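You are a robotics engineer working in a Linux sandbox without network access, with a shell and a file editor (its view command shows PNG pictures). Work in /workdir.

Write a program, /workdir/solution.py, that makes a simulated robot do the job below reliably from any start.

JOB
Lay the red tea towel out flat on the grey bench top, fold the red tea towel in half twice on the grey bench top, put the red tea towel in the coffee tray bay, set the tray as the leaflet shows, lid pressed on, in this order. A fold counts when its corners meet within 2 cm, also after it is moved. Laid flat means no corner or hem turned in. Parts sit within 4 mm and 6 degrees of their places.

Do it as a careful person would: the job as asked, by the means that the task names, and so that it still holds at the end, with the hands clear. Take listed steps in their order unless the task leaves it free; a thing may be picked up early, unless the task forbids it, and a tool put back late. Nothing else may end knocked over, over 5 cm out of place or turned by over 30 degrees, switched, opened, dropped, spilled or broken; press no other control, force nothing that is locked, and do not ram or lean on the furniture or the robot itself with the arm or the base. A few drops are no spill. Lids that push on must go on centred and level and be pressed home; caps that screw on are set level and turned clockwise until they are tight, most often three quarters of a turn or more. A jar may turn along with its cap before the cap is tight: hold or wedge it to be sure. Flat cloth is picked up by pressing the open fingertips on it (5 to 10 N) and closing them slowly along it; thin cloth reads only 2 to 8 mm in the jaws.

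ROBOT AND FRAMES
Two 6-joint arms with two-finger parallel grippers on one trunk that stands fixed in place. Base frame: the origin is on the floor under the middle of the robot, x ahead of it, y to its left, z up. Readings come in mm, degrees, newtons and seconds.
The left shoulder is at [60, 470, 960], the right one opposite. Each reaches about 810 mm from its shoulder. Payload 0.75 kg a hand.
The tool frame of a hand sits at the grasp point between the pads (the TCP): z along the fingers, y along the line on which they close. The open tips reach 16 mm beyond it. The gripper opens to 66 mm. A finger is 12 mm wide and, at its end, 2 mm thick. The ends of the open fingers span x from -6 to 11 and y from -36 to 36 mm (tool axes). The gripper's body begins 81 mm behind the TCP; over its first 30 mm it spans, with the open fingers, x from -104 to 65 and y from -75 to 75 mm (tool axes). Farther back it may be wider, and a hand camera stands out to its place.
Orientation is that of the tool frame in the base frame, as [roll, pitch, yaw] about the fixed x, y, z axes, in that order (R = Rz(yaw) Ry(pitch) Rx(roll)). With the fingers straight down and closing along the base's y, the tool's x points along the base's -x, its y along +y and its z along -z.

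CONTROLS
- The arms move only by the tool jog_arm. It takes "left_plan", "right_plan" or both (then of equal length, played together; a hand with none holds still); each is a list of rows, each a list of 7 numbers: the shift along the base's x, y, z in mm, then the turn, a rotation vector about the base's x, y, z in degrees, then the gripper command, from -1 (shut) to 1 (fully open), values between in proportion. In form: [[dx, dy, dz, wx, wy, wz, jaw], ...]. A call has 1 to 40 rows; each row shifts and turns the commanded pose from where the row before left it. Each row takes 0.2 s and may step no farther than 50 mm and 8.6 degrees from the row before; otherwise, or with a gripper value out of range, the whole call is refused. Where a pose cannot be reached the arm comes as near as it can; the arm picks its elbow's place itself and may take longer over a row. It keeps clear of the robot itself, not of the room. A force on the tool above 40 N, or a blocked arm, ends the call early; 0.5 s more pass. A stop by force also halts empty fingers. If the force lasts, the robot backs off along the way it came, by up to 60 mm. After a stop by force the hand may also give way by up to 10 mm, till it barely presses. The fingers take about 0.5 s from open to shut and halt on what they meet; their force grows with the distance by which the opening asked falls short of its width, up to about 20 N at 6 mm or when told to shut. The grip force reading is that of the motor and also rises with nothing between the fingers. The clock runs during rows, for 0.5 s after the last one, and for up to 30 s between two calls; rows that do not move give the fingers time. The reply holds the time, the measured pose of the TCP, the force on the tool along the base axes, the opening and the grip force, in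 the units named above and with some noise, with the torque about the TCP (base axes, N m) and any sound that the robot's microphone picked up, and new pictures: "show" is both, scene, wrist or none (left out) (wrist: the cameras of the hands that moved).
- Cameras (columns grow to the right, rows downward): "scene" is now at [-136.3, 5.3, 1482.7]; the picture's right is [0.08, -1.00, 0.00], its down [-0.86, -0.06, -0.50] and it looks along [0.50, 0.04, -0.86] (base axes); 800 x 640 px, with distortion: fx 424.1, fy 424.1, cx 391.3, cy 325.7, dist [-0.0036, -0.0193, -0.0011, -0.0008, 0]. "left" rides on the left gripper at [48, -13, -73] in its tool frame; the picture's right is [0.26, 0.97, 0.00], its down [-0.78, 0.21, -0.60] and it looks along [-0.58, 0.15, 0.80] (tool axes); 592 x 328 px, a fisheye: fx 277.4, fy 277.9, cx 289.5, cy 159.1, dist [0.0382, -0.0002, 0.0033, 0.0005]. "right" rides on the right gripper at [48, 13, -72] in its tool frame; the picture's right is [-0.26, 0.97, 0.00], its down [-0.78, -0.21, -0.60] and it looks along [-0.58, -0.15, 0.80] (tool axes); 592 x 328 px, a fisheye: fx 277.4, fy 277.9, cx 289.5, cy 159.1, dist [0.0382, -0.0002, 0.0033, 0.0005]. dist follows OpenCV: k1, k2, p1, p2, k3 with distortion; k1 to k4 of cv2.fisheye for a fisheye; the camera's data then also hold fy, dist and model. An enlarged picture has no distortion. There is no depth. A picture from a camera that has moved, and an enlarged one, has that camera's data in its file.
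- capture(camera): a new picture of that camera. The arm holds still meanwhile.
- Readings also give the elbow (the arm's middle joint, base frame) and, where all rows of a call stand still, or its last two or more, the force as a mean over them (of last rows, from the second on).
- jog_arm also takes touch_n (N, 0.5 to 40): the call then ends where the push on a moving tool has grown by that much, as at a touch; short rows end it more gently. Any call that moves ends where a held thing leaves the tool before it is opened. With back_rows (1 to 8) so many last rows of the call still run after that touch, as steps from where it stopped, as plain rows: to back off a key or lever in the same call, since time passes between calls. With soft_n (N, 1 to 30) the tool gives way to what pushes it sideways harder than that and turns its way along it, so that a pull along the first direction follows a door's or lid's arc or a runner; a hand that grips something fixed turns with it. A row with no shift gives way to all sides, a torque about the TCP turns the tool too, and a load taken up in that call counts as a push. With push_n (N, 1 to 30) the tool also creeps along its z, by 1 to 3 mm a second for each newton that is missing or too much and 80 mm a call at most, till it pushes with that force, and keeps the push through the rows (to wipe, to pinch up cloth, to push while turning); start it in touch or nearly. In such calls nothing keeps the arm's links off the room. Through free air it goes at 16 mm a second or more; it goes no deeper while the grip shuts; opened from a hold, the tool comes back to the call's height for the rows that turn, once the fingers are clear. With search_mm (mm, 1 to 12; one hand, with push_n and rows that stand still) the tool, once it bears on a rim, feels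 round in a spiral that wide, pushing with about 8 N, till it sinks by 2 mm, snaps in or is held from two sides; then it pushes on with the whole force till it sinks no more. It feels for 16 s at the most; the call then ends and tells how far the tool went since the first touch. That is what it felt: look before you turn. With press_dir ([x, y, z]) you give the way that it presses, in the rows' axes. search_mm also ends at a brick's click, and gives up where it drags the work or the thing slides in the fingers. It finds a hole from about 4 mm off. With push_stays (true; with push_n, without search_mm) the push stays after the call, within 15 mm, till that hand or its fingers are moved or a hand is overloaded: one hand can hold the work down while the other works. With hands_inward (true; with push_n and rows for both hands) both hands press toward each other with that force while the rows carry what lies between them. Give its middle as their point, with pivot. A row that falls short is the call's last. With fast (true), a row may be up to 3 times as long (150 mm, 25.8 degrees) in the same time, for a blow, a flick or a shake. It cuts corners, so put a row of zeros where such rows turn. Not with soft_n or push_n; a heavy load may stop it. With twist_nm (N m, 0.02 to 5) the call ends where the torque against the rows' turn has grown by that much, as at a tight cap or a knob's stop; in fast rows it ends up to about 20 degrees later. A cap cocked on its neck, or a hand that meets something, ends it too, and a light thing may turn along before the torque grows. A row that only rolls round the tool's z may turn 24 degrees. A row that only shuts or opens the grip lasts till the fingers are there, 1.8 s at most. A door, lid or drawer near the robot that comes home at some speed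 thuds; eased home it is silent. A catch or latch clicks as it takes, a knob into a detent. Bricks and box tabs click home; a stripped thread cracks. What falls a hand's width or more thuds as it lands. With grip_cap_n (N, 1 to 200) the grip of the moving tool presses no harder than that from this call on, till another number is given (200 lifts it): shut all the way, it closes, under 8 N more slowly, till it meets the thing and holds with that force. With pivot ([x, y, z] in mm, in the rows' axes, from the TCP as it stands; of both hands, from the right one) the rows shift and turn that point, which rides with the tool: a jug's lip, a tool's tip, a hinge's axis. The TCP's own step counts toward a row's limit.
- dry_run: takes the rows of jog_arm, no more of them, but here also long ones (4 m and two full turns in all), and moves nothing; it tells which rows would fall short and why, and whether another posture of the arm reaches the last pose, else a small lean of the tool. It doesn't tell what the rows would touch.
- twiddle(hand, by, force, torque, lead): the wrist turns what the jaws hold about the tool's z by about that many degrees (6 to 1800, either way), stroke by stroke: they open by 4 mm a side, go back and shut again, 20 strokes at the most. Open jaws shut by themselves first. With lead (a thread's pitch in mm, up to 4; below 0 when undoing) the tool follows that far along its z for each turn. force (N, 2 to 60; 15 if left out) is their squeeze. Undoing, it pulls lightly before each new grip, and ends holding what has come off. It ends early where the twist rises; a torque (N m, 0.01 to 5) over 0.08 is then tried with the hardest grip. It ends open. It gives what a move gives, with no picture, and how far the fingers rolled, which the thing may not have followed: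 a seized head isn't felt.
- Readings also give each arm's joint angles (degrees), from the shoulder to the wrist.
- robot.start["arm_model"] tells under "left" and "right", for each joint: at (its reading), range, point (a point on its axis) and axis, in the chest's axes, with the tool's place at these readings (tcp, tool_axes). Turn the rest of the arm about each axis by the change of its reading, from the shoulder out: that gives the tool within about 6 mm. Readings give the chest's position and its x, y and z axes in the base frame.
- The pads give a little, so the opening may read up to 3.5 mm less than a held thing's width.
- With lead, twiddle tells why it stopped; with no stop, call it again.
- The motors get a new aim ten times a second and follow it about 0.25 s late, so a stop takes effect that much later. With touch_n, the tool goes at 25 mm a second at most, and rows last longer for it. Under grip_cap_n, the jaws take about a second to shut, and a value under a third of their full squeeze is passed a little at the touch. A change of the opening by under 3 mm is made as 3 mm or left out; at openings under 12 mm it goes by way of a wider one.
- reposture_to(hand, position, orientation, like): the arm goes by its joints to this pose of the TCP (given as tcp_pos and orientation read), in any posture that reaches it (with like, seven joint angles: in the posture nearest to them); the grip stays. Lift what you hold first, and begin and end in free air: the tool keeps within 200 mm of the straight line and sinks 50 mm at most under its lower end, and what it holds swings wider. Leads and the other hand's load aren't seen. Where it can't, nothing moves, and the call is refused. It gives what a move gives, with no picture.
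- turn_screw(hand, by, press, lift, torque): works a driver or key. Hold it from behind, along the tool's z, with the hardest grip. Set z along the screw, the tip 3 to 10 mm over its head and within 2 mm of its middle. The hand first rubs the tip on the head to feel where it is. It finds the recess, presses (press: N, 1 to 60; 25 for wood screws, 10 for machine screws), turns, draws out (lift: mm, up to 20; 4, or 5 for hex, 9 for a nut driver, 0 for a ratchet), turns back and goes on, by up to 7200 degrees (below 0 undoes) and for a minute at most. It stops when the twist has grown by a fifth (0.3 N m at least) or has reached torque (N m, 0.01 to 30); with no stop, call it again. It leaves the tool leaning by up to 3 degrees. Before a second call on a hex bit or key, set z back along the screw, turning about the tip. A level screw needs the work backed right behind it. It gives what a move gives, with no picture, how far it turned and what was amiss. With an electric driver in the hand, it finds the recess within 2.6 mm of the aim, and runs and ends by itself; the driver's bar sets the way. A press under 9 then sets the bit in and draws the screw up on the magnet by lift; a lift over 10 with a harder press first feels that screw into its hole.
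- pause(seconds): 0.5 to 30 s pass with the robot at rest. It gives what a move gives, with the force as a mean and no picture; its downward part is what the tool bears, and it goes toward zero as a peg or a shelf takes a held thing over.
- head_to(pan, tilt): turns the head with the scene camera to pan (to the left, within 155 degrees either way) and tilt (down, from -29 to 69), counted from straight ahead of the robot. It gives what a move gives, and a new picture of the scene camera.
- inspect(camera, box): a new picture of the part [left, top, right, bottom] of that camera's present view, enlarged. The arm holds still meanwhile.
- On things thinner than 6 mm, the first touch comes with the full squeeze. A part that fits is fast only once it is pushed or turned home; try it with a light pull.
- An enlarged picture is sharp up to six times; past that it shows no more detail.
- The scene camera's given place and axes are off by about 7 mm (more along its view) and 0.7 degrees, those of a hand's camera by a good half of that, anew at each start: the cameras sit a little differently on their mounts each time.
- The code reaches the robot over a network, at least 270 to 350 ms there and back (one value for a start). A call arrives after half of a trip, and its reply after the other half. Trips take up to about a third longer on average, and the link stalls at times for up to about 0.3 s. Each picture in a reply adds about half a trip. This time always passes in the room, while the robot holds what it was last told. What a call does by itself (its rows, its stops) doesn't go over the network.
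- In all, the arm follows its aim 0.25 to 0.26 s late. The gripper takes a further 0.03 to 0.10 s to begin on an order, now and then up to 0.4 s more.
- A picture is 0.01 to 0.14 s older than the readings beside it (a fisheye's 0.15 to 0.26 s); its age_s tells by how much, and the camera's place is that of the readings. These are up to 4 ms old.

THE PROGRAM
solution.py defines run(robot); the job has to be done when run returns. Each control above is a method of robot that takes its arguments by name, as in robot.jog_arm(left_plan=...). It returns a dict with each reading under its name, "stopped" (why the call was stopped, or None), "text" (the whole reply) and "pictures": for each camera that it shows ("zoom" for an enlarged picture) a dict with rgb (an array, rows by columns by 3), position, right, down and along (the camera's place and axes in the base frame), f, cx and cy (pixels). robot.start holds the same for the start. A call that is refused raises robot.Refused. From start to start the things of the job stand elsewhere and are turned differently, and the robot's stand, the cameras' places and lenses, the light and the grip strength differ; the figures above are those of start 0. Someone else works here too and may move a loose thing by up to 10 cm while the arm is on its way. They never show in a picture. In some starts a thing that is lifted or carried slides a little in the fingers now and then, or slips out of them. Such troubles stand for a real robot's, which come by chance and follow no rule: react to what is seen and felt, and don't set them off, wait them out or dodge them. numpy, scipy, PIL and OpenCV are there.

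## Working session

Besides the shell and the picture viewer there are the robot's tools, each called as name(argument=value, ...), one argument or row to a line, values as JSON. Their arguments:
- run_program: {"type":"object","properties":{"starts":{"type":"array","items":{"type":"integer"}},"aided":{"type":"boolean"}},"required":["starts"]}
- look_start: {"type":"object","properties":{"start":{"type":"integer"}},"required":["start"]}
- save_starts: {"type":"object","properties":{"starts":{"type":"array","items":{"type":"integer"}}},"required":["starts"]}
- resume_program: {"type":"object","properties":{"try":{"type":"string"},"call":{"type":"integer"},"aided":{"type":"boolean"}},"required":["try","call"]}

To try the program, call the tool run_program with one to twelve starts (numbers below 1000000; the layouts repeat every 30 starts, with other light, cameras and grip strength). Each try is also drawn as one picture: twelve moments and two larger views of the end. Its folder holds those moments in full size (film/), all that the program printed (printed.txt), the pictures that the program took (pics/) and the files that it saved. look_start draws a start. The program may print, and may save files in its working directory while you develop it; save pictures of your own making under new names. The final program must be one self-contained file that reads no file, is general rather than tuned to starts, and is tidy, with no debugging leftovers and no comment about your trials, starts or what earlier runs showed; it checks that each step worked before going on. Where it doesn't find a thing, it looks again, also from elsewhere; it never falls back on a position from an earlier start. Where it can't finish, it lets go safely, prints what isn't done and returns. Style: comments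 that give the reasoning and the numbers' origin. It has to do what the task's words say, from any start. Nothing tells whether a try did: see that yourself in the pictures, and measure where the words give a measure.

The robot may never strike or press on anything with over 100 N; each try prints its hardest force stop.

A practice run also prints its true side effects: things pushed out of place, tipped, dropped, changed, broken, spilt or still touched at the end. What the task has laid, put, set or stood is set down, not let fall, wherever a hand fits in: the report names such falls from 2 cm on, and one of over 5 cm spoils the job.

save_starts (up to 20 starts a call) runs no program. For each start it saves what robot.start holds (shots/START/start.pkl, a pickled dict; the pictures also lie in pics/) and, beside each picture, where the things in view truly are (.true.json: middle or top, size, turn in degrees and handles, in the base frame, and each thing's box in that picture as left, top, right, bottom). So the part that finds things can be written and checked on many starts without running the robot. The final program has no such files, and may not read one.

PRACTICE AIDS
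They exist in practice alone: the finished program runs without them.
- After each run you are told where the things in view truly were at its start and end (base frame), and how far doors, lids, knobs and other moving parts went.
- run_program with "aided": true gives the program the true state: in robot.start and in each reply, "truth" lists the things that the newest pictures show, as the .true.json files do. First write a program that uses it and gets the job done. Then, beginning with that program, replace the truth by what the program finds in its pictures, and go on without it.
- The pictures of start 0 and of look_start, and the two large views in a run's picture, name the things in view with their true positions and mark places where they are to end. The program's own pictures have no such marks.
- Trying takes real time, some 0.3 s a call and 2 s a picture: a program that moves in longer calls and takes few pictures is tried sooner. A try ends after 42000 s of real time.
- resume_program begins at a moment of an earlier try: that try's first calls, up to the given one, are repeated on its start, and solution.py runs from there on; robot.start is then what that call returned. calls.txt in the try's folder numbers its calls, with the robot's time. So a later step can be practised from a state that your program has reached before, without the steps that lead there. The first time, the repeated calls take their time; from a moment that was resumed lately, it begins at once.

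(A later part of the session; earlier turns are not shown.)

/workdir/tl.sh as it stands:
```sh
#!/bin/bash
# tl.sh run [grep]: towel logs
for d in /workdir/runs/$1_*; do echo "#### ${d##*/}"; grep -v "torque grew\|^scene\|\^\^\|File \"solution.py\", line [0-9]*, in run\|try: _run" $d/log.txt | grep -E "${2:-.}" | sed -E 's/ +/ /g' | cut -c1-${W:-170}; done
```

run_program(
  starts=[79,80,81,82,83,84,85,86,87,88,89,90],
  aided=true,
)

```text
start 79: the program ran to its end; ended at 1156 s after 594 calls; force stops 0; side effects: ct towel is still touched; picture: runs/177_start79/film.png
truly, at the start (base frame, mm): red tea towel middle [464.0, 206.0, 764.0], its own corners [[469.0, 278.0, 741.0], [572.0, 200.0, 756.0], [502.0, 86.0, 741.0], [401.0, 262.0, 742.0]], 28% lying open; grey bench top top [675.0, -40.0, 740.0], turned -90.0 degrees; coffee tray bay top [495.0, -67.0, 745.0], turned -90.0 degrees; espresso cup middle [365.0, -398.0, 777.0], turned -90.0 degrees; espresso cup middle [449.0, -398.0, 777.0], turned -90.0 degrees; espresso cup middle [365.0, -482.0, 777.0], turned -90.0 degrees; espresso cup middle [449.0, -482.0, 777.0], turned -90.0 degrees; sugar pot middle [548.0, -405.0, 779.0], turned 46.0 degrees; milk flask middle [642.0, -423.0, 786.0], turned 55.0 degrees; sugar pot lid middle [640.0, -507.0, 762.0], turned -71.0 degrees; coffee tray middle [495.0, -150.0, 755.0], turned -90.0 degrees; crockery board middle [485.0, -440.0, 744.0], turned -90.0 degrees
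truly, at the end (base frame, mm): red tea towel middle [451.0, -2.0, 744.0], its own corners [[585.0, 193.0, 760.0], [554.0, -188.0, 759.0], [289.0, -190.0, 741.0], [347.0, 202.0, 741.0]], 87% lying open; grey bench top top [675.0, -40.0, 740.0], turned -90.0 degrees; coffee tray bay top [503.0, 478.0, 745.0], turned -91.0 degrees; espresso cup middle [365.0, -398.0, 777.0], turned -90.0 degrees; espresso cup middle [449.0, -398.0, 777.0], turned -90.0 degrees; espresso cup middle [365.0, -482.0, 777.0], turned -90.0 degrees; espresso cup middle [449.0, -482.0, 777.0], turned -90.0 degrees; sugar pot middle [548.0, -405.0, 779.0], turned 46.0 degrees; milk flask middle [642.0, -423.0, 786.0], turned 55.0 degrees; sugar pot lid middle [640.0, -507.0, 762.0], turned -71.0 degrees; coffee tray middle [502.0, 395.0, 755.0], turned -91.0 degrees; leaflet middle [805.0, -230.0, 873.0], turned -90.0 degrees; crockery board middle [485.0, -440.0, 744.0], turned -90.0 degrees; brown carton back bottom flap middle [466.0, 175.0, 345.0], turned to 0.0 degrees (shut 90.0, open 0.0)
truly, parts that move: brown carton back bottom flap turns from 90 (shut) to 0 (open) degrees: 0 at the start, 0 to 0 on the way, 0 at the end; brown carton front bottom flap turns from 90 (shut) to 0 (open) degrees: 0 at the start, 0 to 0 on the way, 0 at the end; brown carton left bottom flap turns from 90 (shut) to 0 (open) degrees: 0 at the start, 0 to 0 on the way, 0 at the end; brown carton right bottom flap turns from 90 (shut) to 0 (open) degrees: -0 at the start, -0 to -0 on the way, -0 at the end
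After 253 s, the towel left the fingers. Starting the towel again.
After 950 s, the second fold is askew (73 mm). Starting the towel again.

start 80: the program ran to its end; ended at 1151 s after 634 calls; force stops 0; side effects: ct towel is still touched; picture: runs/177_start80/film.png
truly, at the start (base frame, mm): red tea towel middle [497.0, 391.0, 761.0], its own corners [[488.0, 453.0, 741.0], [603.0, 355.0, 771.0], [508.0, 350.0, 763.0], [431.0, 467.0, 741.0]], 28% lying open; grey bench top top [675.0, 60.0, 740.0], turned -90.0 degrees; coffee tray bay top [495.0, 33.0, 745.0], turned -90.0 degrees; espresso cup middle [375.0, -308.0, 777.0], turned -87.0 degrees; espresso cup middle [459.0, -304.0, 777.0], turned -87.0 degrees; espresso cup middle [379.0, -392.0, 777.0], turned -87.0 degrees; espresso cup middle [626.0, -428.0, 774.0], turned 18.0 degrees; sugar pot middle [543.0, -300.0, 779.0], turned -87.0 degrees; milk flask middle [624.0, -296.0, 786.0], turned -87.0 degrees; sugar pot lid middle [538.0, -426.0, 760.0], turned 88.0 degrees; coffee tray middle [495.0, -50.0, 755.0], turned -90.0 degrees; crockery board middle [497.0, -344.0, 744.0], turned -87.0 degrees
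truly, at the end (base frame, mm): red tea towel middle [490.0, 18.0, 746.0], its own corners [[636.0, 220.0, 741.0], [599.0, -164.0, 741.0], [398.0, -175.0, 809.0], [343.0, 184.0, 752.0]], 83% lying open; grey bench top top [675.0, 60.0, 740.0], turned -90.0 degrees; coffee tray bay top [497.0, 574.0, 745.0], turned -93.0 degrees; espresso cup middle [375.0, -308.0, 777.0], turned -87.0 degrees; espresso cup middle [459.0, -304.0, 777.0], turned -87.0 degrees; espresso cup middle [379.0, -392.0, 777.0], turned -87.0 degrees; espresso cup middle [626.0, -428.0, 774.0], turned 18.0 degrees; sugar pot middle [543.0, -300.0, 779.0], turned -87.0 degrees; milk flask middle [624.0, -296.0, 786.0], turned -87.0 degrees; sugar pot lid middle [538.0, -426.0, 760.0], turned 88.0 degrees; crockery board middle [497.0, -344.0, 744.0], turned -87.0 degrees; leaflet middle [805.0, -130.0, 873.0], turned -90.0 degrees
truly, parts that move: brown carton left bottom flap turns from 90 (shut) to 0 (open) degrees: 0 at the start, 0 to 0 on the way, 0 at the end; brown carton front bottom flap turns from 90 (shut) to 0 (open) degrees: 0 at the start, 0 to 0 on the way, 0 at the end; brown carton back bottom flap turns from 90 (shut) to 0 (open) degrees: 0 at the start, 0 to 0 on the way, 0 at the end; brown carton right bottom flap turns from 90 (shut) to 0 (open) degrees: -0 at the start, -0 to -0 on the way, -0 at the end
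After 163 s, two opposite corners could not be caught. Starting the towel again.
After 818 s, a corner could not be scooped up. Starting the towel again.

start 81: the program ran to its end; ended at 1151 s after 612 calls; force stops 0; side effects: none; picture: runs/177_start81/film.png
truly, at the start (base frame, mm): red tea towel middle [423.0, 412.0, 760.0], its own corners [[483.0, 474.0, 746.0], [518.0, 366.0, 763.0], [398.0, 283.0, 741.0], [390.0, 517.0, 742.0]], 27% lying open; grey bench top top [575.0, 110.0, 740.0], turned -90.0 degrees; coffee tray bay top [395.0, 83.0, 745.0], turned -90.0 degrees; espresso cup middle [265.0, -248.0, 777.0], turned -90.0 degrees; espresso cup middle [349.0, -248.0, 777.0], turned -90.0 degrees; espresso cup middle [265.0, -332.0, 777.0], turned -90.0 degrees; espresso cup middle [406.0, -343.0, 777.0], turned 67.0 degrees; sugar pot middle [433.0, -248.0, 779.0], turned -90.0 degrees; milk flask middle [573.0, -272.0, 782.0], turned 178.0 degrees; sugar pot lid middle [492.0, -343.0, 762.0], turned -119.0 degrees; coffee tray middle [395.0, 0.0, 755.0], turned -90.0 degrees; crockery board middle [385.0, -290.0, 744.0], turned -90.0 degrees
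truly, at the end (base frame, mm): red tea towel middle [482.0, 74.0, 742.0], its own corners [[623.0, 266.0, 745.0], [615.0, -116.0, 741.0], [368.0, -126.0, 741.0], [349.0, 246.0, 741.0]], 90% lying open; grey bench top top [575.0, 110.0, 740.0], turned -90.0 degrees; coffee tray bay top [391.0, 620.0, 745.0], turned -94.0 degrees; espresso cup middle [265.0, -248.0, 777.0], turned -90.0 degrees; espresso cup middle [349.0, -248.0, 777.0], turned -90.0 degrees; espresso cup middle [265.0, -332.0, 777.0], turned -90.0 degrees; espresso cup middle [406.0, -343.0, 777.0], turned 67.0 degrees; sugar pot middle [433.0, -248.0, 779.0], turned -90.0 degrees; milk flask middle [573.0, -272.0, 782.0], turned 178.0 degrees; sugar pot lid middle [492.0, -343.0, 762.0], turned -119.0 degrees; crockery board middle [385.0, -290.0, 744.0], turned -90.0 degrees; leaflet middle [710.0, -98.0, 873.0], turned -91.0 degrees
After 224 s, the towel left the fingers. Starting the towel again.
After 709 s, the second fold is askew (76 mm). Starting the towel again.
After 979 s, the towel left the fingers. Starting the towel again.

start 82: the program ran to its end; ended at 1152 s after 608 calls; force stops 0; side effects: ct towel is still touched; picture: runs/177_start82/film.png
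truly, at the start (base frame, mm): red tea towel middle [472.0, 441.0, 764.0], its own corners [[480.0, 488.0, 741.0], [540.0, 373.0, 750.0], [431.0, 395.0, 817.0], [456.0, 562.0, 741.0]], 26% lying open; grey bench top top [625.0, 110.0, 740.0], turned -90.0 degrees; coffee tray bay top [445.0, 83.0, 745.0], turned -90.0 degrees; espresso cup middle [332.0, -251.0, 777.0], turned -86.0 degrees; espresso cup middle [416.0, -246.0, 777.0], turned -86.0 degrees; espresso cup middle [345.0, -379.0, 775.0], turned -104.0 degrees; espresso cup middle [421.0, -330.0, 777.0], turned -86.0 degrees; sugar pot middle [500.0, -240.0, 779.0], turned -86.0 degrees; milk flask middle [607.0, -265.0, 786.0], turned 61.0 degrees; sugar pot lid middle [590.0, -363.0, 760.0], turned 55.0 degrees; coffee tray middle [445.0, 0.0, 755.0], turned -90.0 degrees; crockery board middle [454.0, -285.0, 744.0], turned -86.0 degrees
truly, at the end (base frame, mm): red tea towel middle [365.0, 4.0, 1303.0], its own corners [[326.0, -47.0, 1469.0], [383.0, -43.0, 1105.0], [387.0, -56.0, 1125.0], [337.0, -37.0, 1504.0]], 10% lying open; grey bench top top [625.0, 110.0, 740.0], turned -90.0 degrees; coffee tray bay top [449.0, 622.0, 745.0], turned -90.0 degrees; espresso cup middle [332.0, -251.0, 777.0], turned -86.0 degrees; espresso cup middle [416.0, -246.0, 777.0], turned -86.0 degrees; espresso cup middle [345.0, -379.0, 775.0], turned -104.0 degrees; espresso cup middle [421.0, -330.0, 777.0], turned -86.0 degrees; sugar pot middle [500.0, -240.0, 779.0], turned -86.0 degrees; milk flask middle [607.0, -265.0, 786.0], turned 61.0 degrees; sugar pot lid middle [590.0, -363.0, 760.0], turned 55.0 degrees
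After 1043 s, the fold came apart on the way (25 mm). Starting the towel again.

start 83: the program ran to its end; ended at 1151 s after 603 calls; force stops 2, the hardest at 46 N; side effects: ct towel is still touched; picture: runs/177_start83/film.png
truly, at the start (base frame, mm): red tea towel middle [402.0, 314.0, 762.0], its own corners [[451.0, 376.0, 741.0], [490.0, 273.0, 763.0], [409.0, 289.0, 778.0], [356.0, 415.0, 741.0]], 22% lying open; grey bench top top [625.0, 10.0, 740.0], turned -90.0 degrees; coffee tray bay top [445.0, -17.0, 745.0], turned -90.0 degrees; espresso cup middle [315.0, -348.0, 777.0], turned -90.0 degrees; espresso cup middle [399.0, -348.0, 777.0], turned -90.0 degrees; espresso cup middle [315.0, -432.0, 777.0], turned -90.0 degrees; espresso cup middle [399.0, -432.0, 777.0], turned -90.0 degrees; sugar pot middle [470.0, -338.0, 779.0], turned -109.0 degrees; milk flask middle [565.0, -348.0, 786.0], turned -90.0 degrees; sugar pot lid middle [578.0, -430.0, 762.0], turned 41.0 degrees; coffee tray middle [445.0, -100.0, 755.0], turned -90.0 degrees; crockery board middle [435.0, -390.0, 744.0], turned -90.0 degrees
truly, at the end (base frame, mm): red tea towel middle [475.0, 38.0, 747.0], its own corners [[558.0, -172.0, 741.0], [613.0, 192.0, 753.0], [328.0, 156.0, 747.0], [334.0, -33.0, 796.0]], 73% lying open; grey bench top top [625.0, 10.0, 740.0], turned -90.0 degrees; coffee tray bay top [435.0, 513.0, 745.0], turned -92.0 degrees; espresso cup middle [315.0, -348.0, 777.0], turned -90.0 degrees; espresso cup middle [399.0, -348.0, 777.0], turned -90.0 degrees; sugar pot middle [470.0, -338.0, 779.0], turned -109.0 degrees; milk flask middle [565.0, -348.0, 786.0], turned -90.0 degrees; sugar pot lid middle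 [578.0, -430.0, 762.0], turned 41.0 degrees; coffee tray middle [433.0, 430.0, 755.0], turned -92.0 degrees; crockery board middle [435.0, -390.0, 744.0], turned -90.0 degrees; leaflet middle [762.0, -191.0, 873.0], turned -88.0 degrees
After 771 s, the second fold is askew (59 mm). Starting the towel again.

start 84: the program ran to its end; ended at 1153 s after 574 calls; force stops 0; side effects: none; picture: runs/177_start84/film.png
truly, at the start (base frame, mm): red tea towel middle [351.0, 340.0, 760.0], its own corners [[351.0, 416.0, 741.0], [458.0, 342.0, 771.0], [360.0, 194.0, 741.0], [285.0, 406.0, 742.0]], 29% lying open; grey bench top top [575.0, 60.0, 740.0], turned -90.0 degrees; coffee tray bay top [395.0, 33.0, 745.0], turned -90.0 degrees; espresso cup middle [273.0, -290.0, 777.0], turned -89.0 degrees; espresso cup middle [358.0, -332.0, 777.0], turned 0.0 degrees; espresso cup middle [274.0, -374.0, 777.0], turned -89.0 degrees; espresso cup middle [355.0, -418.0, 775.0], turned -156.0 degrees; sugar pot middle [441.0, -288.0, 779.0], turned -89.0 degrees; milk flask middle [516.0, -338.0, 786.0], turned -51.0 degrees; sugar pot lid middle [442.0, -372.0, 762.0], turned -89.0 degrees; coffee tray middle [395.0, -50.0, 755.0], turned -90.0 degrees; crockery board middle [394.0, -330.0, 744.0], turned -89.0 degrees; leaflet middle [705.0, -130.0, 873.0], turned -90.0 degrees
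truly, at the end (base frame, mm): red tea towel middle [381.0, 57.0, 750.0], its own corners [[479.0, -6.0, 751.0], [472.0, -12.0, 749.0], [476.0, -13.0, 747.0], [470.0, -12.0, 754.0]], 27% lying open; grey bench top top [575.0, 60.0, 740.0], turned -90.0 degrees; coffee tray bay top [394.0, 52.0, 745.0], turned -90.0 degrees; espresso cup middle [273.0, -290.0, 777.0], turned -89.0 degrees; espresso cup middle [395.0, -88.0, 775.0], turned 16.0 degrees; espresso cup middle [274.0, -374.0, 777.0], turned -89.0 degrees; espresso cup middle [355.0, -418.0, 775.0], turned -156.0 degrees; sugar pot middle [471.0, -88.0, 777.0], turned -70.0 degrees; milk flask middle [472.0, -165.0, 784.0], turned -27.0 degrees; sugar pot lid middle [471.0, -88.0, 816.0], turned -60.0 degrees; crockery board middle [394.0, -330.0, 744.0], turned -89.0 degrees; coffee tray middle [394.0, -32.0, 755.0], turned -90.0 degrees

start 85: the program ran to its end; ended at 1154 s after 606 calls; force stops 0; side effects: ct towel is still touched; picture: runs/177_start85/film.png
truly, at the start (base frame, mm): red tea towel middle [525.0, 385.0, 763.0], its own corners [[554.0, 440.0, 753.0], [624.0, 331.0, 764.0], [534.0, 353.0, 789.0], [464.0, 463.0, 741.0]], 26% lying open; grey bench top top [675.0, 60.0, 740.0], turned -90.0 degrees; coffee tray bay top [495.0, 33.0, 745.0], turned -90.0 degrees; espresso cup middle [365.0, -298.0, 777.0], turned -90.0 degrees; espresso cup middle [449.0, -337.0, 777.0], turned -70.0 degrees; espresso cup middle [394.0, -430.0, 774.0], turned 12.0 degrees; espresso cup middle [632.0, -386.0, 777.0], turned 153.0 degrees; sugar pot middle [533.0, -298.0, 779.0], turned -90.0 degrees; milk flask middle [670.0, -305.0, 782.0], turned -6.0 degrees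; sugar pot lid middle [533.0, -382.0, 762.0], turned -90.0 degrees; coffee tray middle [495.0, -50.0, 755.0], turned -90.0 degrees; crockery board middle [485.0, -340.0, 744.0], turned -90.0 degrees
truly, at the end (base frame, mm): red tea towel middle [494.0, 68.0, 742.0], its own corners [[438.0, -128.0, 746.0], [663.0, 188.0, 748.0], [665.0, 179.0, 741.0], [439.0, -129.0, 744.0]], 51% lying open; grey bench top top [675.0, 60.0, 740.0], turned -90.0 degrees; coffee tray bay top [491.0, 568.0, 745.0], turned -95.0 degrees; espresso cup middle [365.0, -298.0, 777.0], turned -90.0 degrees; espresso cup middle [449.0, -337.0, 777.0], turned -70.0 degrees; espresso cup middle [394.0, -430.0, 774.0], turned 12.0 degrees; espresso cup middle [632.0, -386.0, 777.0], turned 153.0 degrees; sugar pot middle [533.0, -298.0, 779.0], turned -90.0 degrees; milk flask middle [670.0, -305.0, 782.0], turned -6.0 degrees; sugar pot lid middle [533.0, -382.0, 762.0], turned -90.0 degrees; coffee tray middle [484.0, 485.0, 755.0], turned -95.0 degrees; crockery board middle [485.0, -340.0, 744.0], turned -90.0 degrees; leaflet middle [811.0, -137.0, 873.0], turned -91.0 degrees; brown carton back bottom flap middle [466.0, 275.0, 345.0], turned to 0.0 degrees (shut 90.0, open 0.0); worn feed tyre middle [435.0, 85.0, 345.0], turned 0.0 degrees
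truly, parts that move: brown carton left bottom flap turns from 90 (shut) to 0 (open) degrees: 0 at the start, 0 to 0 on the way, 0 at the end; brown carton front bottom flap turns from 90 (shut) to 0 (open) degrees: 0 at the start, 0 to 0 on the way, 0 at the end; brown carton back bottom flap turns from 90 (shut) to 0 (open) degrees: 0 at the start, 0 to 0 on the way, 0 at the end; brown carton right bottom flap turns from 90 (shut) to 0 (open) degrees: -0 at the start, -0 to -0 on the way, -0 at the end
After 576 s, the towel left the fingers. Starting the towel again.

start 86: the program ran to its end; ended at 1152 s after 605 calls; force stops 0; side effects: ct towel is still touched; picture: runs/177_start86/film.png
truly, at the start (base frame, mm): red tea towel middle [454.0, 261.0, 761.0], its own corners [[445.0, 329.0, 741.0], [549.0, 266.0, 748.0], [446.0, 202.0, 794.0], [331.0, 311.0, 741.0]], 27% lying open; grey bench top top [625.0, -40.0, 740.0], turned -90.0 degrees; coffee tray bay top [445.0, -67.0, 745.0], turned -90.0 degrees; espresso cup middle [315.0, -398.0, 777.0], turned -90.0 degrees; espresso cup middle [395.0, -411.0, 777.0], turned 120.0 degrees; espresso cup middle [322.0, -505.0, 777.0], turned -94.0 degrees; espresso cup middle [404.0, -502.0, 777.0], turned 109.0 degrees; sugar pot middle [483.0, -398.0, 779.0], turned -90.0 degrees; milk flask middle [619.0, -444.0, 782.0], turned -147.0 degrees; sugar pot lid middle [495.0, -480.0, 762.0], turned -91.0 degrees; coffee tray middle [445.0, -150.0, 755.0], turned -90.0 degrees; crockery board middle [435.0, -440.0, 744.0], turned -90.0 degrees
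truly, at the end (base frame, mm): red tea towel middle [483.0, -8.0, 750.0], its own corners [[636.0, 165.0, 741.0], [587.0, -220.0, 743.0], [314.0, -110.0, 741.0], [343.0, 137.0, 741.0]], 80% lying open; grey bench top top [625.0, -40.0, 740.0], turned -90.0 degrees; coffee tray bay top [438.0, 493.0, 745.0], turned -86.0 degrees; espresso cup middle [315.0, -398.0, 777.0], turned -90.0 degrees; espresso cup middle [395.0, -411.0, 777.0], turned 120.0 degrees; espresso cup middle [322.0, -505.0, 777.0], turned -94.0 degrees; sugar pot middle [483.0, -398.0, 779.0], turned -90.0 degrees; milk flask middle [619.0, -444.0, 782.0], turned -147.0 degrees; sugar pot lid middle [495.0, -480.0, 762.0], turned -91.0 degrees; coffee tray middle [443.0, 410.0, 755.0], turned -86.0 degrees; crockery board middle [435.0, -440.0, 744.0], turned -90.0 degrees; leaflet middle [755.0, -230.0, 873.0], turned -90.0 degrees
After 240 s, the towel does not show four corners. Starting the towel again.
After 899 s, a corner could not be scooped up. Starting the towel again.

start 87: the program ran to its end; ended at 1150 s after 603 calls; force stops 0; side effects: none; picture: runs/177_start87/film.png
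truly, at the start (base frame, mm): red tea towel middle [461.0, 323.0, 764.0], its own corners [[463.0, 369.0, 741.0], [558.0, 223.0, 741.0], [488.0, 284.0, 767.0], [409.0, 405.0, 741.0]], 23% lying open; grey bench top top [625.0, 60.0, 740.0], turned -90.0 degrees; coffee tray bay top [445.0, 33.0, 745.0], turned -90.0 degrees; espresso cup middle [315.0, -295.0, 777.0], turned -90.0 degrees; espresso cup middle [399.0, -294.0, 777.0], turned -90.0 degrees; espresso cup middle [315.0, -379.0, 777.0], turned -90.0 degrees; espresso cup middle [398.0, -405.0, 777.0], turned 94.0 degrees; sugar pot middle [483.0, -294.0, 779.0], turned -90.0 degrees; milk flask middle [614.0, -339.0, 783.0], turned 3.0 degrees; sugar pot lid middle [504.0, -375.0, 762.0], turned 52.0 degrees; coffee tray middle [445.0, -50.0, 755.0], turned -90.0 degrees; crockery board middle [435.0, -336.0, 744.0], turned -90.0 degrees
truly, at the end (base frame, mm): red tea towel middle [406.0, 46.0, 750.0], its own corners [[506.0, -12.0, 749.0], [506.0, -15.0, 751.0], [503.0, -18.0, 752.0], [504.0, -17.0, 747.0]], 26% lying open; grey bench top top [625.0, 60.0, 740.0], turned -90.0 degrees; coffee tray bay top [418.0, 48.0, 745.0], turned -86.0 degrees; espresso cup middle [315.0, -295.0, 777.0], turned -90.0 degrees; espresso cup middle [399.0, -294.0, 777.0], turned -90.0 degrees; espresso cup middle [315.0, -379.0, 777.0], turned -90.0 degrees; espresso cup middle [398.0, -405.0, 777.0], turned 94.0 degrees; sugar pot middle [505.0, -85.0, 777.0], turned -71.0 degrees; milk flask middle [614.0, -339.0, 783.0], turned 3.0 degrees; sugar pot lid middle [504.0, -375.0, 762.0], turned 52.0 degrees; crockery board middle [435.0, -336.0, 744.0], turned -90.0 degrees; leaflet middle [762.0, -144.0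, 873.0], turned -91.0 degrees; coffee tray middle [424.0, -35.0, 755.0], turned -86.0 degrees
After 171 s, no tip of the triangle lies free. Starting the towel again.

start 88: the program ran to its end; ended at 1154 s after 596 calls; force stops 0; side effects: none; picture: runs/177_start88/film.png
truly, at the start (base frame, mm): red tea towel middle [343.0, 387.0, 764.0], its own corners [[367.0, 442.0, 755.0], [430.0, 369.0, 765.0], [353.0, 371.0, 776.0], [287.0, 465.0, 741.0]], 21% lying open; grey bench top top [575.0, 60.0, 740.0], turned -90.0 degrees; coffee tray bay top [395.0, 33.0, 745.0], turned -90.0 degrees; espresso cup middle [269.0, -290.0, 777.0], turned -92.0 degrees; espresso cup middle [353.0, -294.0, 777.0], turned -92.0 degrees; espresso cup middle [256.0, -401.0, 777.0], turned -100.0 degrees; espresso cup middle [348.0, -422.0, 775.0], turned -163.0 degrees; sugar pot middle [436.0, -297.0, 779.0], turned -92.0 degrees; milk flask middle [543.0, -320.0, 786.0], turned 133.0 degrees; sugar pot lid middle [448.0, -397.0, 762.0], turned -36.0 degrees; coffee tray middle [395.0, -50.0, 755.0], turned -90.0 degrees; crockery board middle [387.0, -337.0, 744.0], turned -92.0 degrees
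truly, at the end (base frame, mm): red tea towel middle [449.0, 0.0, 742.0], its own corners [[289.0, -185.0, 751.0], [332.0, 202.0, 743.0], [609.0, 184.0, 742.0], [573.0, -186.0, 756.0]], 96% lying open; grey bench top top [575.0, 60.0, 740.0], turned -90.0 degrees; coffee tray bay top [377.0, 550.0, 745.0], turned -95.0 degrees; espresso cup middle [269.0, -290.0, 777.0], turned -92.0 degrees; espresso cup middle [353.0, -294.0, 777.0], turned -92.0 degrees; espresso cup middle [256.0, -401.0, 777.0], turned -100.0 degrees; espresso cup middle [348.0, -422.0, 775.0], turned -163.0 degrees; sugar pot middle [436.0, -297.0, 779.0], turned -92.0 degrees; milk flask middle [543.0, -320.0, 786.0], turned 133.0 degrees; sugar pot lid middle [448.0, -397.0, 762.0], turned -36.0 degrees; crockery board middle [387.0, -337.0, 744.0], turned -92.0 degrees; leaflet middle [707.0, -130.0, 873.0], turned -90.0 degrees; coffee tray middle [369.0, 466.0, 755.0], turned -95.0 degrees
After 926 s, the second fold is askew (58 mm). Starting the towel again.

start 89: the program ran to its end; ended at 1151 s after 596 calls; force stops 0; side effects: ct towel is still touched; picture: runs/177_start89/film.png
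truly, at the start (base frame, mm): red tea towel middle [382.0, 379.0, 760.0], its own corners [[415.0, 416.0, 746.0], [463.0, 334.0, 746.0], [392.0, 335.0, 783.0], [290.0, 462.0, 741.0]], 26% lying open; grey bench top top [575.0, 110.0, 740.0], turned -90.0 degrees; coffee tray bay top [395.0, 83.0, 745.0], turned -90.0 degrees; espresso cup middle [267.0, -253.0, 777.0], turned -87.0 degrees; espresso cup middle [350.0, -249.0, 777.0], turned -87.0 degrees; espresso cup middle [270.0, -337.0, 777.0], turned -87.0 degrees; espresso cup middle [347.0, -354.0, 777.0], turned -119.0 degrees; sugar pot middle [434.0, -245.0, 779.0], turned -87.0 degrees; milk flask middle [537.0, -247.0, 786.0], turned -136.0 degrees; sugar pot lid middle [465.0, -332.0, 762.0], turned -15.0 degrees; coffee tray middle [395.0, 0.0, 755.0], turned -90.0 degrees; crockery board middle [388.0, -289.0, 744.0], turned -87.0 degrees; leaflet middle [705.0, -80.0, 873.0], turned -90.0 degrees
truly, at the end (base frame, mm): red tea towel middle [467.0, 54.0, 746.0], its own corners [[553.0, 258.0, 779.0], [548.0, -132.0, 769.0], [319.0, -141.0, 741.0], [355.0, 252.0, 743.0]], 78% lying open; grey bench top top [575.0, 110.0, 740.0], turned -90.0 degrees; coffee tray bay top [409.0, 620.0, 745.0], turned -82.0 degrees; espresso cup middle [267.0, -253.0, 777.0], turned -87.0 degrees; espresso cup middle [350.0, -249.0, 777.0], turned -87.0 degrees; espresso cup middle [270.0, -337.0, 777.0], turned -87.0 degrees; espresso cup middle [347.0, -354.0, 777.0], turned -119.0 degrees; sugar pot middle [434.0, -245.0, 779.0], turned -87.0 degrees; milk flask middle [537.0, -247.0, 786.0], turned -136.0 degrees; sugar pot lid middle [465.0, -332.0, 762.0], turned -15.0 degrees; leaflet middle [707.0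, -80.0, 873.0], turned -90.0 degrees; crockery board middle [388.0, -289.0, 744.0], turned -87.0 degrees; coffee tray middle [420.0, 537.0, 755.0], turned -82.0 degrees
After 300 s, the cloth could not be pinched. Starting the towel again.
After 414 s, the towel left the fingers. Starting the towel again.
After 911 s, the second fold is askew (26 mm). Starting the towel again.

start 90: the program ran to its end; ended at 1151 s after 602 calls; force stops 0; side effects: ct towel is still touched; picture: runs/177_start90/film.png
truly, at the start (base frame, mm): red tea towel middle [454.0, 464.0, 760.0], its own corners [[468.0, 531.0, 741.0], [540.0, 422.0, 748.0], [477.0, 410.0, 784.0], [369.0, 550.0, 741.0]], 27% lying open; grey bench top top [625.0, 160.0, 740.0], turned -90.0 degrees; coffee tray bay top [445.0, 133.0, 745.0], turned -90.0 degrees; espresso cup middle [314.0, -205.0, 777.0], turned -88.0 degrees; espresso cup middle [398.0, -202.0, 777.0], turned -88.0 degrees; espresso cup middle [584.0, -310.0, 777.0], turned 0.0 degrees; espresso cup middle [396.0, -332.0, 775.0], turned -52.0 degrees; sugar pot middle [482.0, -199.0, 779.0], turned -88.0 degrees; milk flask middle [617.0, -209.0, 782.0], turned -23.0 degrees; sugar pot lid middle [485.0, -283.0, 762.0], turned -88.0 degrees; coffee tray middle [445.0, 50.0, 755.0], turned -90.0 degrees; crockery board middle [436.0, -243.0, 744.0], turned -88.0 degrees; leaflet middle [755.0, -30.0, 873.0], turned -90.0 degrees
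truly, at the end (base frame, mm): red tea towel middle [436.0, -2.0, 747.0], its own corners [[518.0, -45.0, 781.0], [531.0, -1.0, 741.0], [532.0, 13.0, 745.0], [520.0, -42.0, 779.0]], 28% lying open; grey bench top top [625.0, 160.0, 740.0], turned -90.0 degrees; coffee tray bay top [440.0, 678.0, 745.0], turned -96.0 degrees; espresso cup middle [314.0, -205.0, 777.0], turned -88.0 degrees; espresso cup middle [398.0, -202.0, 777.0], turned -88.0 degrees; espresso cup middle [584.0, -310.0, 777.0], turned 0.0 degrees; espresso cup middle [396.0, -332.0, 775.0], turned -52.0 degrees; sugar pot middle [482.0, -199.0, 779.0], turned -88.0 degrees; milk flask middle [617.0, -209.0, 782.0], turned -23.0 degrees; sugar pot lid middle [485.0, -283.0, 762.0], turned -88.0 degrees; crockery board middle [436.0, -243.0, 744.0], turned -88.0 degrees; leaflet middle [755.0, -30.0, 873.0], turned -90.0 degrees
After 618 s, the second fold is askew (34 mm). Starting the towel again.
```

```bash
cd /workdir; W=130 ./tl.sh 177 "UNDONE|FOLD|CHECK|STOWED|ALL DONE|Error|LOST|sides short|taut|stopped"
```

```text
#### 177_start79
 STOP 121 stopped in row 3 (left hand): the held thing left the tool; the commanded pose is now the measured o
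121 UNDONE t=253 the towel left the fingers 
 taut 340/340 +7.6(20.5)
 sides short [-4.9 10.8 -1.7 49.2] blunt [2.2 2.6 8.9 2.8] ang [85. 92. 77. 88.] area 0.877 4
 taut 348/348 +6.4(17.9)
 sides short [-1.3 -4.8 -6.5 -2.7] blunt [2.2 3.2 1.7 3.5] ang [87. 91. 87. 91.] area 1.019 4
 taut 341/339 +11.6(11.8) +3.6(16.6)
409 FOLD1 t=777 516,194,7 496,-195,4 495,-196,3 520,192,3 top 11 open 0.51 GAP 2.0 6.0
411 CHECK 5 true 6 (2 4 z4) 0,0 4,0
411 CHECK 4 true 2 (1 1 z1) 1,1 4,0
411 CHECK 5 the first fold i
 STOP 433 stopped in row 5 (left hand): the held thing left the tool; the commanded pose is now the measured o
492 FOLD2 t=950 UV (-1 4 7) (-50 -23 25) (-64 -29 14) (0 0 4) top 32 MAX 72
493 CHECK 73 true 72 (64 33 z21) 64,5 57,2 25,5 0,37
493 CHECK 73 the second fold 
493 UNDONE t=950 the second fold is askew (73 mm) 
 taut 340/336 +4.9(27.6)
#### 177_start80
106 UNDONE t=162 two opposite corners could not be caught 
 STOP 188 stopped in row 6 (right hand): the held thing left the tool; the commanded pose is now the measured 
 taut 340/340 +8.2(18.2)
 sides short [ 43.4 22.7 62.2 -13.6] blunt [2.8 2.8 5.1 6.8] ang [118. 92. 93. 75.] area 0.823 5
 taut 342/340 +3.4(53.6)
 sides short [ -2.9 -0.4 -14.4 37.9] blunt [1.8 4. 5.9 4.2] ang [90. 89. 57. 90.] area 0.907 4
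468 UNDONE t=817 a corner could not be scooped up 
 taut 340/341 +14.7(7.3) +14.0(8.3) +10.8(13.5)
 sides short [-3.2 3. -2. -4.6] blunt [5.4 4.2 1.1 2.5] ang [94. 85. 82. 91.] area 1.002 4
#### 177_start81
 taut 340/337 +10.8(26.3) +12.9(28.3) +16.9(27.4)
 STOP 109 stopped in row 3 (left hand): the held thing left the tool; the commanded pose is now the measured o
109 UNDONE t=224 the towel left the fingers 
 taut 340/341 +7.5(12.1)
 sides short [ 3.1 -3.9 -1.6 -2.5] blunt [1.4 5.8 0.7 1.5] ang [88. 93. 92. 84.] area 0.992 4
 taut 348/347 +16.3(7.6) +5.9(13.7)
297 FOLD1 t=566 481,259,4 480,-126,3 479,-133,1 483,257,2 top 11 open 0.51 GAP 3.0 7.0
299 CHECK 3 true 3 (2 2 z2) 2,2 2,0
299 CHECK 5 true 7 (7 1 z2) 5,2 1,2
299 CHECK 5 the first fold i
365 FOLD2 t=709 UV (-0 1 7) (-51 -25 7) (-69 -29 7) (0 0 2) top 21 MAX 76
366 CHECK 76 true 76 (69 31 z5) 68,5 0,36 15,0
366 CHECK 76 the second fold 
366 UNDONE t=709 the second fold is askew (76 mm) 
 STOP 530 stopped in row 12 (left hand): the held thing left the tool; the commanded pose is now the measured 
532 UNDONE t=978 the towel left the fingers 
 taut 340/340 +9.7(9.1) +5.4(20.6)
 sides short [ 0.3 0.5 36.2 -2.8] blunt [8.6 1.4 2.6 3.6] ang [126. 91. 90. 89.] area 0.982 5
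#### 177_start82
 taut 340/341 +11.8(9.9) +10.2(14.8) +11.1(19.2)
 sides short [ 9.6 2.6 131.4 33. ] blunt [0.8 2.6 8.9 6.3] ang [130. 93. 79. 77.] area 0.763 4
 taut 342/343 +4.3(31.3)
 sides short [-3.6 18.2 67.3 -3.7] blunt [ 1.6 2.2 17.9 4.1] ang [ 93. 91. 100. 90.] area 0.880 4
 taut 349/351 +13.6(10.4) +6.2(17.0)
 sides short [ 0.6 3.2 5.9 -3.6] blunt [0.6 3.6 0.5 1.5] ang [88. 92. 87. 88.] area 0.978 4
 taut 334/333 +16.7(8.6) +4.3(12.9)
441 FOLD1 t=789 491,256,2 480,-122,5 480,-124,4 490,261,1 top 8 open 0.50 GAP 2.0 5.0
443 CHECK 5 true 5 (5 1 z1) 1,0 3,4
443 CHECK 6 true 2 (2 0 z1) 3,6 4,1
443 CHECK 6 the first fold i
510 FOLD2 t=929 UV (-3 0 3) (19 10 8) (6 -0 13) (0 0 1) top 26 MAX 25
511 CHECK 21 true 25 (22 10 z12) 11,0 0,17 10,2
511 CHECK 21 the second fold 
555 CHECK 25 true 26 (19 19 z5) 0,13 13,0 0,20
555 CHECK 25 the fold came ap
555 UNDONE t=1042 the fold came apart on the way (25 mm) 
#### 177_start83
 taut 340/339 +14.4(10.7) +8.7(13.6)
 sides short [ -4.7 -14.4 64.6 25.9] blunt [ 0.8 3.4 16.6 2. ] ang [90. 86. 47. 78.] area 0.829 4
 taut 356/356 +13.6(8.7) +14.9(8.6) +6.0(17.7)
 sides short [-4.8 3.5 -6.1 -0.3] blunt [3.9 3.1 5.4 3. ] ang [85. 90. 88. 92.] area 1.009 4
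 taut 345/343 +13.7(9.4) +3.4(14.3)
330 FOLD1 t=622 478,192,1 479,-191,1 475,-197,3 477,189,8 top 10 open 0.52 GAP 7.0 8.0
332 CHECK 3 true 8 (3 1 z7) 2,1 4,0
332 CHECK 10 true 7 (6 4 z2) 2,1 3,3 10,0
332 CHECK 10 the first fold i
400 FOLD2 t=771 UV (0 0 1) (-1 -44 2) (12 -67 1) (-2 0 3) top 29 MAX 69
401 CHECK 59 true 69 (14 67 z2) 10,39 15,0 45,45
401 CHECK 59 the second fold 
401 UNDONE t=771 the second fold is askew (59 mm) 
 taut 340/340 +7.6(16.0)
 sides short [-2.3 7.5 5.6 -1.4] blunt [2.8 3.9 4.5 4.3] ang [100. 90. 94. 96.] area 0.993 4
 STOP 550 stopped in row 5 (right hand): the force on the tool passed its limit at 42 N (the readings are from
 STOP 571 stopped in row 6 (right hand): the force on the tool passed its limit at 46 N (the readings are from
#### 177_start84
 taut 340/339 +5.5(21.7)
 sides short [-2.4 0.4 0.5 -0.9] blunt [3.2 0.7 0.6 2.6] ang [85. 91. 94. 90.] area 0.996 4
 taut 344/342 +5.6(15.8)
229 FOLD1 t=441 474,-168,2 483,219,5 482,226,1 480,-165,1 top 12 open 0.52 GAP 7.0 8.0
231 CHECK 8 true 8 (7 1 z4) 1,0 6,0 0,5
231 CHECK 9 true 7 (3 6 z1) 0,6 2,8 5,3
231 CHECK 9 the first fold i
299 FOLD2 t=589 UV (3 -2 5) (-6 -0 3) (0 0 1) (-7 -13 8) top 23 MAX 16
300 CHECK 18 true 16 (10 13 z7) 9,1 1,15 11,1
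300 CHECK 18 the second fold 
342 CHECK 12 true 12 (9 7 z7) 0,4 6,1 0,10
342 CHECK 12 the fold came ap
348 CHECK 13 true 12 (9 7 z7) 10,3 0,9 2,2
348 CHECK 13 the corners do n
348 STOWED 713.0
 STOP 532 stopped in row 5 (right hand): the held thing left the tool; the commanded pose is now the measured 
LOST
#### 177_start85
 taut 340/337 +13.0(8.9) +14.8(9.6) +10.1(13.5)
 sides short [1.1 7.3 5.7 0.6] blunt [1.6 1. 2.1 2.1] ang [95. 92. 89. 96.] area 0.984 4
 taut 354/351 +4.3(14.8)
251 FOLD1 t=466 490,225,1 467,-157,1 467,-158,6 483,227,2 top 14 open 0.51 GAP 5.0 7.0
253 CHECK 9 true 7 (2 7 z1) 2,8 5,0 2,7
253 CHECK 5 true 5 (1 0 z5) 2,2 4,0
253 CHECK 9 the first fold i
 STOP 297 stopped in row 5 (right hand): the held thing left the tool; the commanded pose is now the measured 
297 UNDONE t=576 the towel left the fingers 
 taut 340/340 +13.4(9.6) +11.7(12.1) +8.9(19.4)
 sides short [-8.2 4.8 36.6 56.6] blunt [ 1.8 6.5 11.7 2.5] ang [ 90. 105. 66. 98.] area 0.851 4
 taut 336/335 +3.5(40.1)
 sides short [-3.4 8.9 7.7 -6. ] blunt [4.6 2.8 2.7 5.5] ang [88. 95. 92. 90.] area 0.995 4
 taut 351/351 +7.1(11.4)
599 FOLD1 t=1132 472,-166,5 477,222,8 484,217,1 474,-166,3 top 12 open 0.50 GAP 3.0 11.0
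601 CHECK 11 true 11 (5 7 z7) 0,0 2,2 10,0
601 CHECK 5 true 3 (0 2 z2) 0,1 5,0
601 CHECK 11 the first fold i
#### 177_start86
 taut 340/342 +7.3(18.4)
119 UNDONE t=240 the towel does not show four corners 
 taut 340/341 +8.2(14.7)
 sides short [-1. 24.6 29.2 81. ] blunt [ 1.4 2.4 8.8 13.9] ang [103. 93. 97. 90.] area 0.818 4
 taut 335/331 +1.7(59.8)
 sides short [15.7 40.9 14.7 2. ] blunt [3.8 3.7 0. 1.9] ang [ 89. 87. 149. 92.] area 0.961 5
485 UNDONE t=898 a corner could not be scooped up 
 taut 340/339 +9.9(14.3) +7.6(20.9)
 sides short [-2.6 1.3 2.6 -0.4] blunt [2.4 2.1 1.4 2.5] ang [88. 89. 92. 94.] area 0.992 4
#### 177_start87
94 UNDONE t=171 no tip of the triangle lies free 
 STOP 144 stopped in row 5 (left hand): the held thing left the tool; the commanded pose is now the measured o
 taut 340/338 +15.3(20.0) +15.8(18.8) +9.6(24.5)
 sides short [-3.5 -0.6 -4.5 60.3] blunt [2.1 2.5 1. 5.2] ang [ 89. 93. 85. 107.] area 0.960 5
 STOP 200 stopped in row 14 (left hand): the held thing left the tool; the commanded pose is now the measured 
 taut 354/354 +10.5(11.4) +4.7(21.6)
 sides short [-1.9 2.5 -3.1 -0.3] blunt [1.5 3. 2.3 2.4] ang [88. 95. 91. 89.] area 1.007 4
 taut 349/350 +11.7(9.7) +3.2(14.9)
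392 FOLD1 t=701 466,224,7 481,-164,6 480,-170,3 474,218,1 top 12 open 0.51 GAP 7.0 12.0
394 CHECK 9 true 12 (6 8 z6) 0,0 1,3 9,0
394 CHECK 8 true 7 (6 1 z3) 1,1 3,3 8,0
394 CHECK 9 the first fold i
461 FOLD2 t=842 UV (5 8 2) (11 0 4) (6 -7 4) (0 0 1) top 18 MAX 14
462 CHECK 13 true 14 (11 14 z3) 1,0 0,12 4,3
462 CHECK 13 the second fold 
504 CHECK 8 true 8 (4 7 z5) 1,0 0,7
504 CHECK 9 the fold came ap
510 CHECK 6 true 8 (4 7 z5) 0,0 0,4 3,1
510 CHECK 6 the corners do n
510 STOWED 964.2
 STOP 526 stopped in row 4 (right hand): the held thing left the tool; the commanded pose is now the measured 
#### 177_start88
 taut 340/339 +5.9(22.3)
 sides short [-6.2 14.1 45.6 -7.6] blunt [2.5 2.2 1.7 3.1] ang [90. 87. 92. 90.] area 0.947 4
 taut 342/343 +15.3(9.1) +10.4(11.9) +4.1(22.6)
 sides short [-6.4 -0.8 33.7 31.4] blunt [3.9 2.4 1.5 4.7] ang [88. 91. 90. 78.] area 0.880 4
 taut 340/343 +10.1(12.5) +4.8(21.8)
 sides short [ -1.2 -1.2 -1.9 -11.1] blunt [1. 2. 3.5 7. ] ang [96. 88. 92. 80.] area 1.014 4
 taut 333/333 +13.4(7.9) +6.7(13.1)
418 FOLD1 t=781 497,-202,1 469,183,1 464,188,2 499,-198,5 top 10 open 0.51 GAP 6.0 7.0
420 CHECK 10 true 7 (5 5 z1) 4,0 5,4 11,0
420 CHECK 4 true 6 (4 2 z4) 1,2 3,0
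420 CHECK 10 the first fold i
486 FOLD2 t=926 UV (-5 4 20) (0 0 1) (5 3 2) (22 14 1) top 30 MAX 35
487 CHECK 58 true 35 (28 14 z19) 20,12 24,6 18,0 1,20 45,45
487 CHECK 58 the second fold 
487 UNDONE t=926 the second fold is askew (58 mm) 
 taut 340/338 +6.6(20.4)
 sides short [-1.9 -0.8 12.7 -5.6] blunt [2.8 6.6 8.5 6.9] ang [93. 93. 65. 90.] area 0.973 4
#### 177_start89
169 UNDONE t=299 the cloth could not be pinched 
 STOP 219 stopped in row 8 (left hand): the held thing left the tool; the commanded pose is now the measured o
219 UNDONE t=413 the towel left the fingers 
 taut 340/341 +12.3(9.9) +9.5(15.5)
 sides short [-6.2 13.9 -0.9 -8.2] blunt [1.9 2.1 2.3 6.1] ang [92. 88. 93. 82.] area 0.987 4
 taut 364/367 +10.6(10.6) +4.7(15.3)
407 FOLD1 t=762 492,-113,1 487,265,1 484,270,2 490,-110,6 top 13 open 0.50 GAP 6.0 6.0
409 CHECK 6 true 6 (5 3 z1) 4,0 7,2
409 CHECK 2 true 6 (3 2 z5) 3,0 3,0
409 CHECK 6 the first fold i
476 FOLD2 t=911 UV (3 -28 7) (0 0 1) (4 3 2) (6 -35 1) top 18 MAX 38
477 CHECK 4 true 38 (6 38 z6) 5,0 6,0
477 CHECK 26 the second fold 
477 UNDONE t=911 the second fold is askew (26 mm) 
 taut 340/342 +7.1(20.6)
#### 177_start90
 taut 340/341 +15.5(8.2) +11.0(11.5) +7.6(20.0)
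 sides short [-5. 11.1 -4.1 2.2] blunt [2.3 1.9 2. 3.4] ang [93. 91. 90. 81.] area 0.979 4
 taut 340/339 +8.8(11.7)
236 FOLD1 t=447 503,332,1 468,-51,1 460,-46,3 493,335,2 top 16 open 0.50 GAP 10.0 10.0
238 CHECK 11 true 10 (2 10 z1) 4,9 8,0 4,9
238 CHECK 9 true 10 (4 8 z2) 3,8 3,0
238 CHECK 11 the first fold i
317 FOLD2 t=618 UV (0 0 1) (-41 -23 10) (-29 -13 17) (-2 3 3) top 48 MAX 48
318 CHECK 34 true 48 (41 26 z16) 39,9 13,2
318 CHECK 34 the second fold 
318 UNDONE t=618 the second fold is askew (34 mm) 
 taut 340/339 +14.2(8.9) +13.8(9.3) +10.1(12.0)
 sides short [-2.8 6.2 -3.4 0.4] blunt [3.1 2. 7.4 5.1] ang [90. 89. 81. 97.] area 0.987 4
 taut 335/334 +8.6(14.5)
545 FOLD1 t=1030 462,-61,1 483,320,1 475,332,5 468,-51,2 top 17 open 0.51 GAP 12.0 15.0
547 CHECK 6 true 15 (12 9 z4) 0,7 1,9
547 CHECK 13 true 12 (10 5 z1) 7,0 4,6 14,0
547 CHECK 13 the first fold i
```

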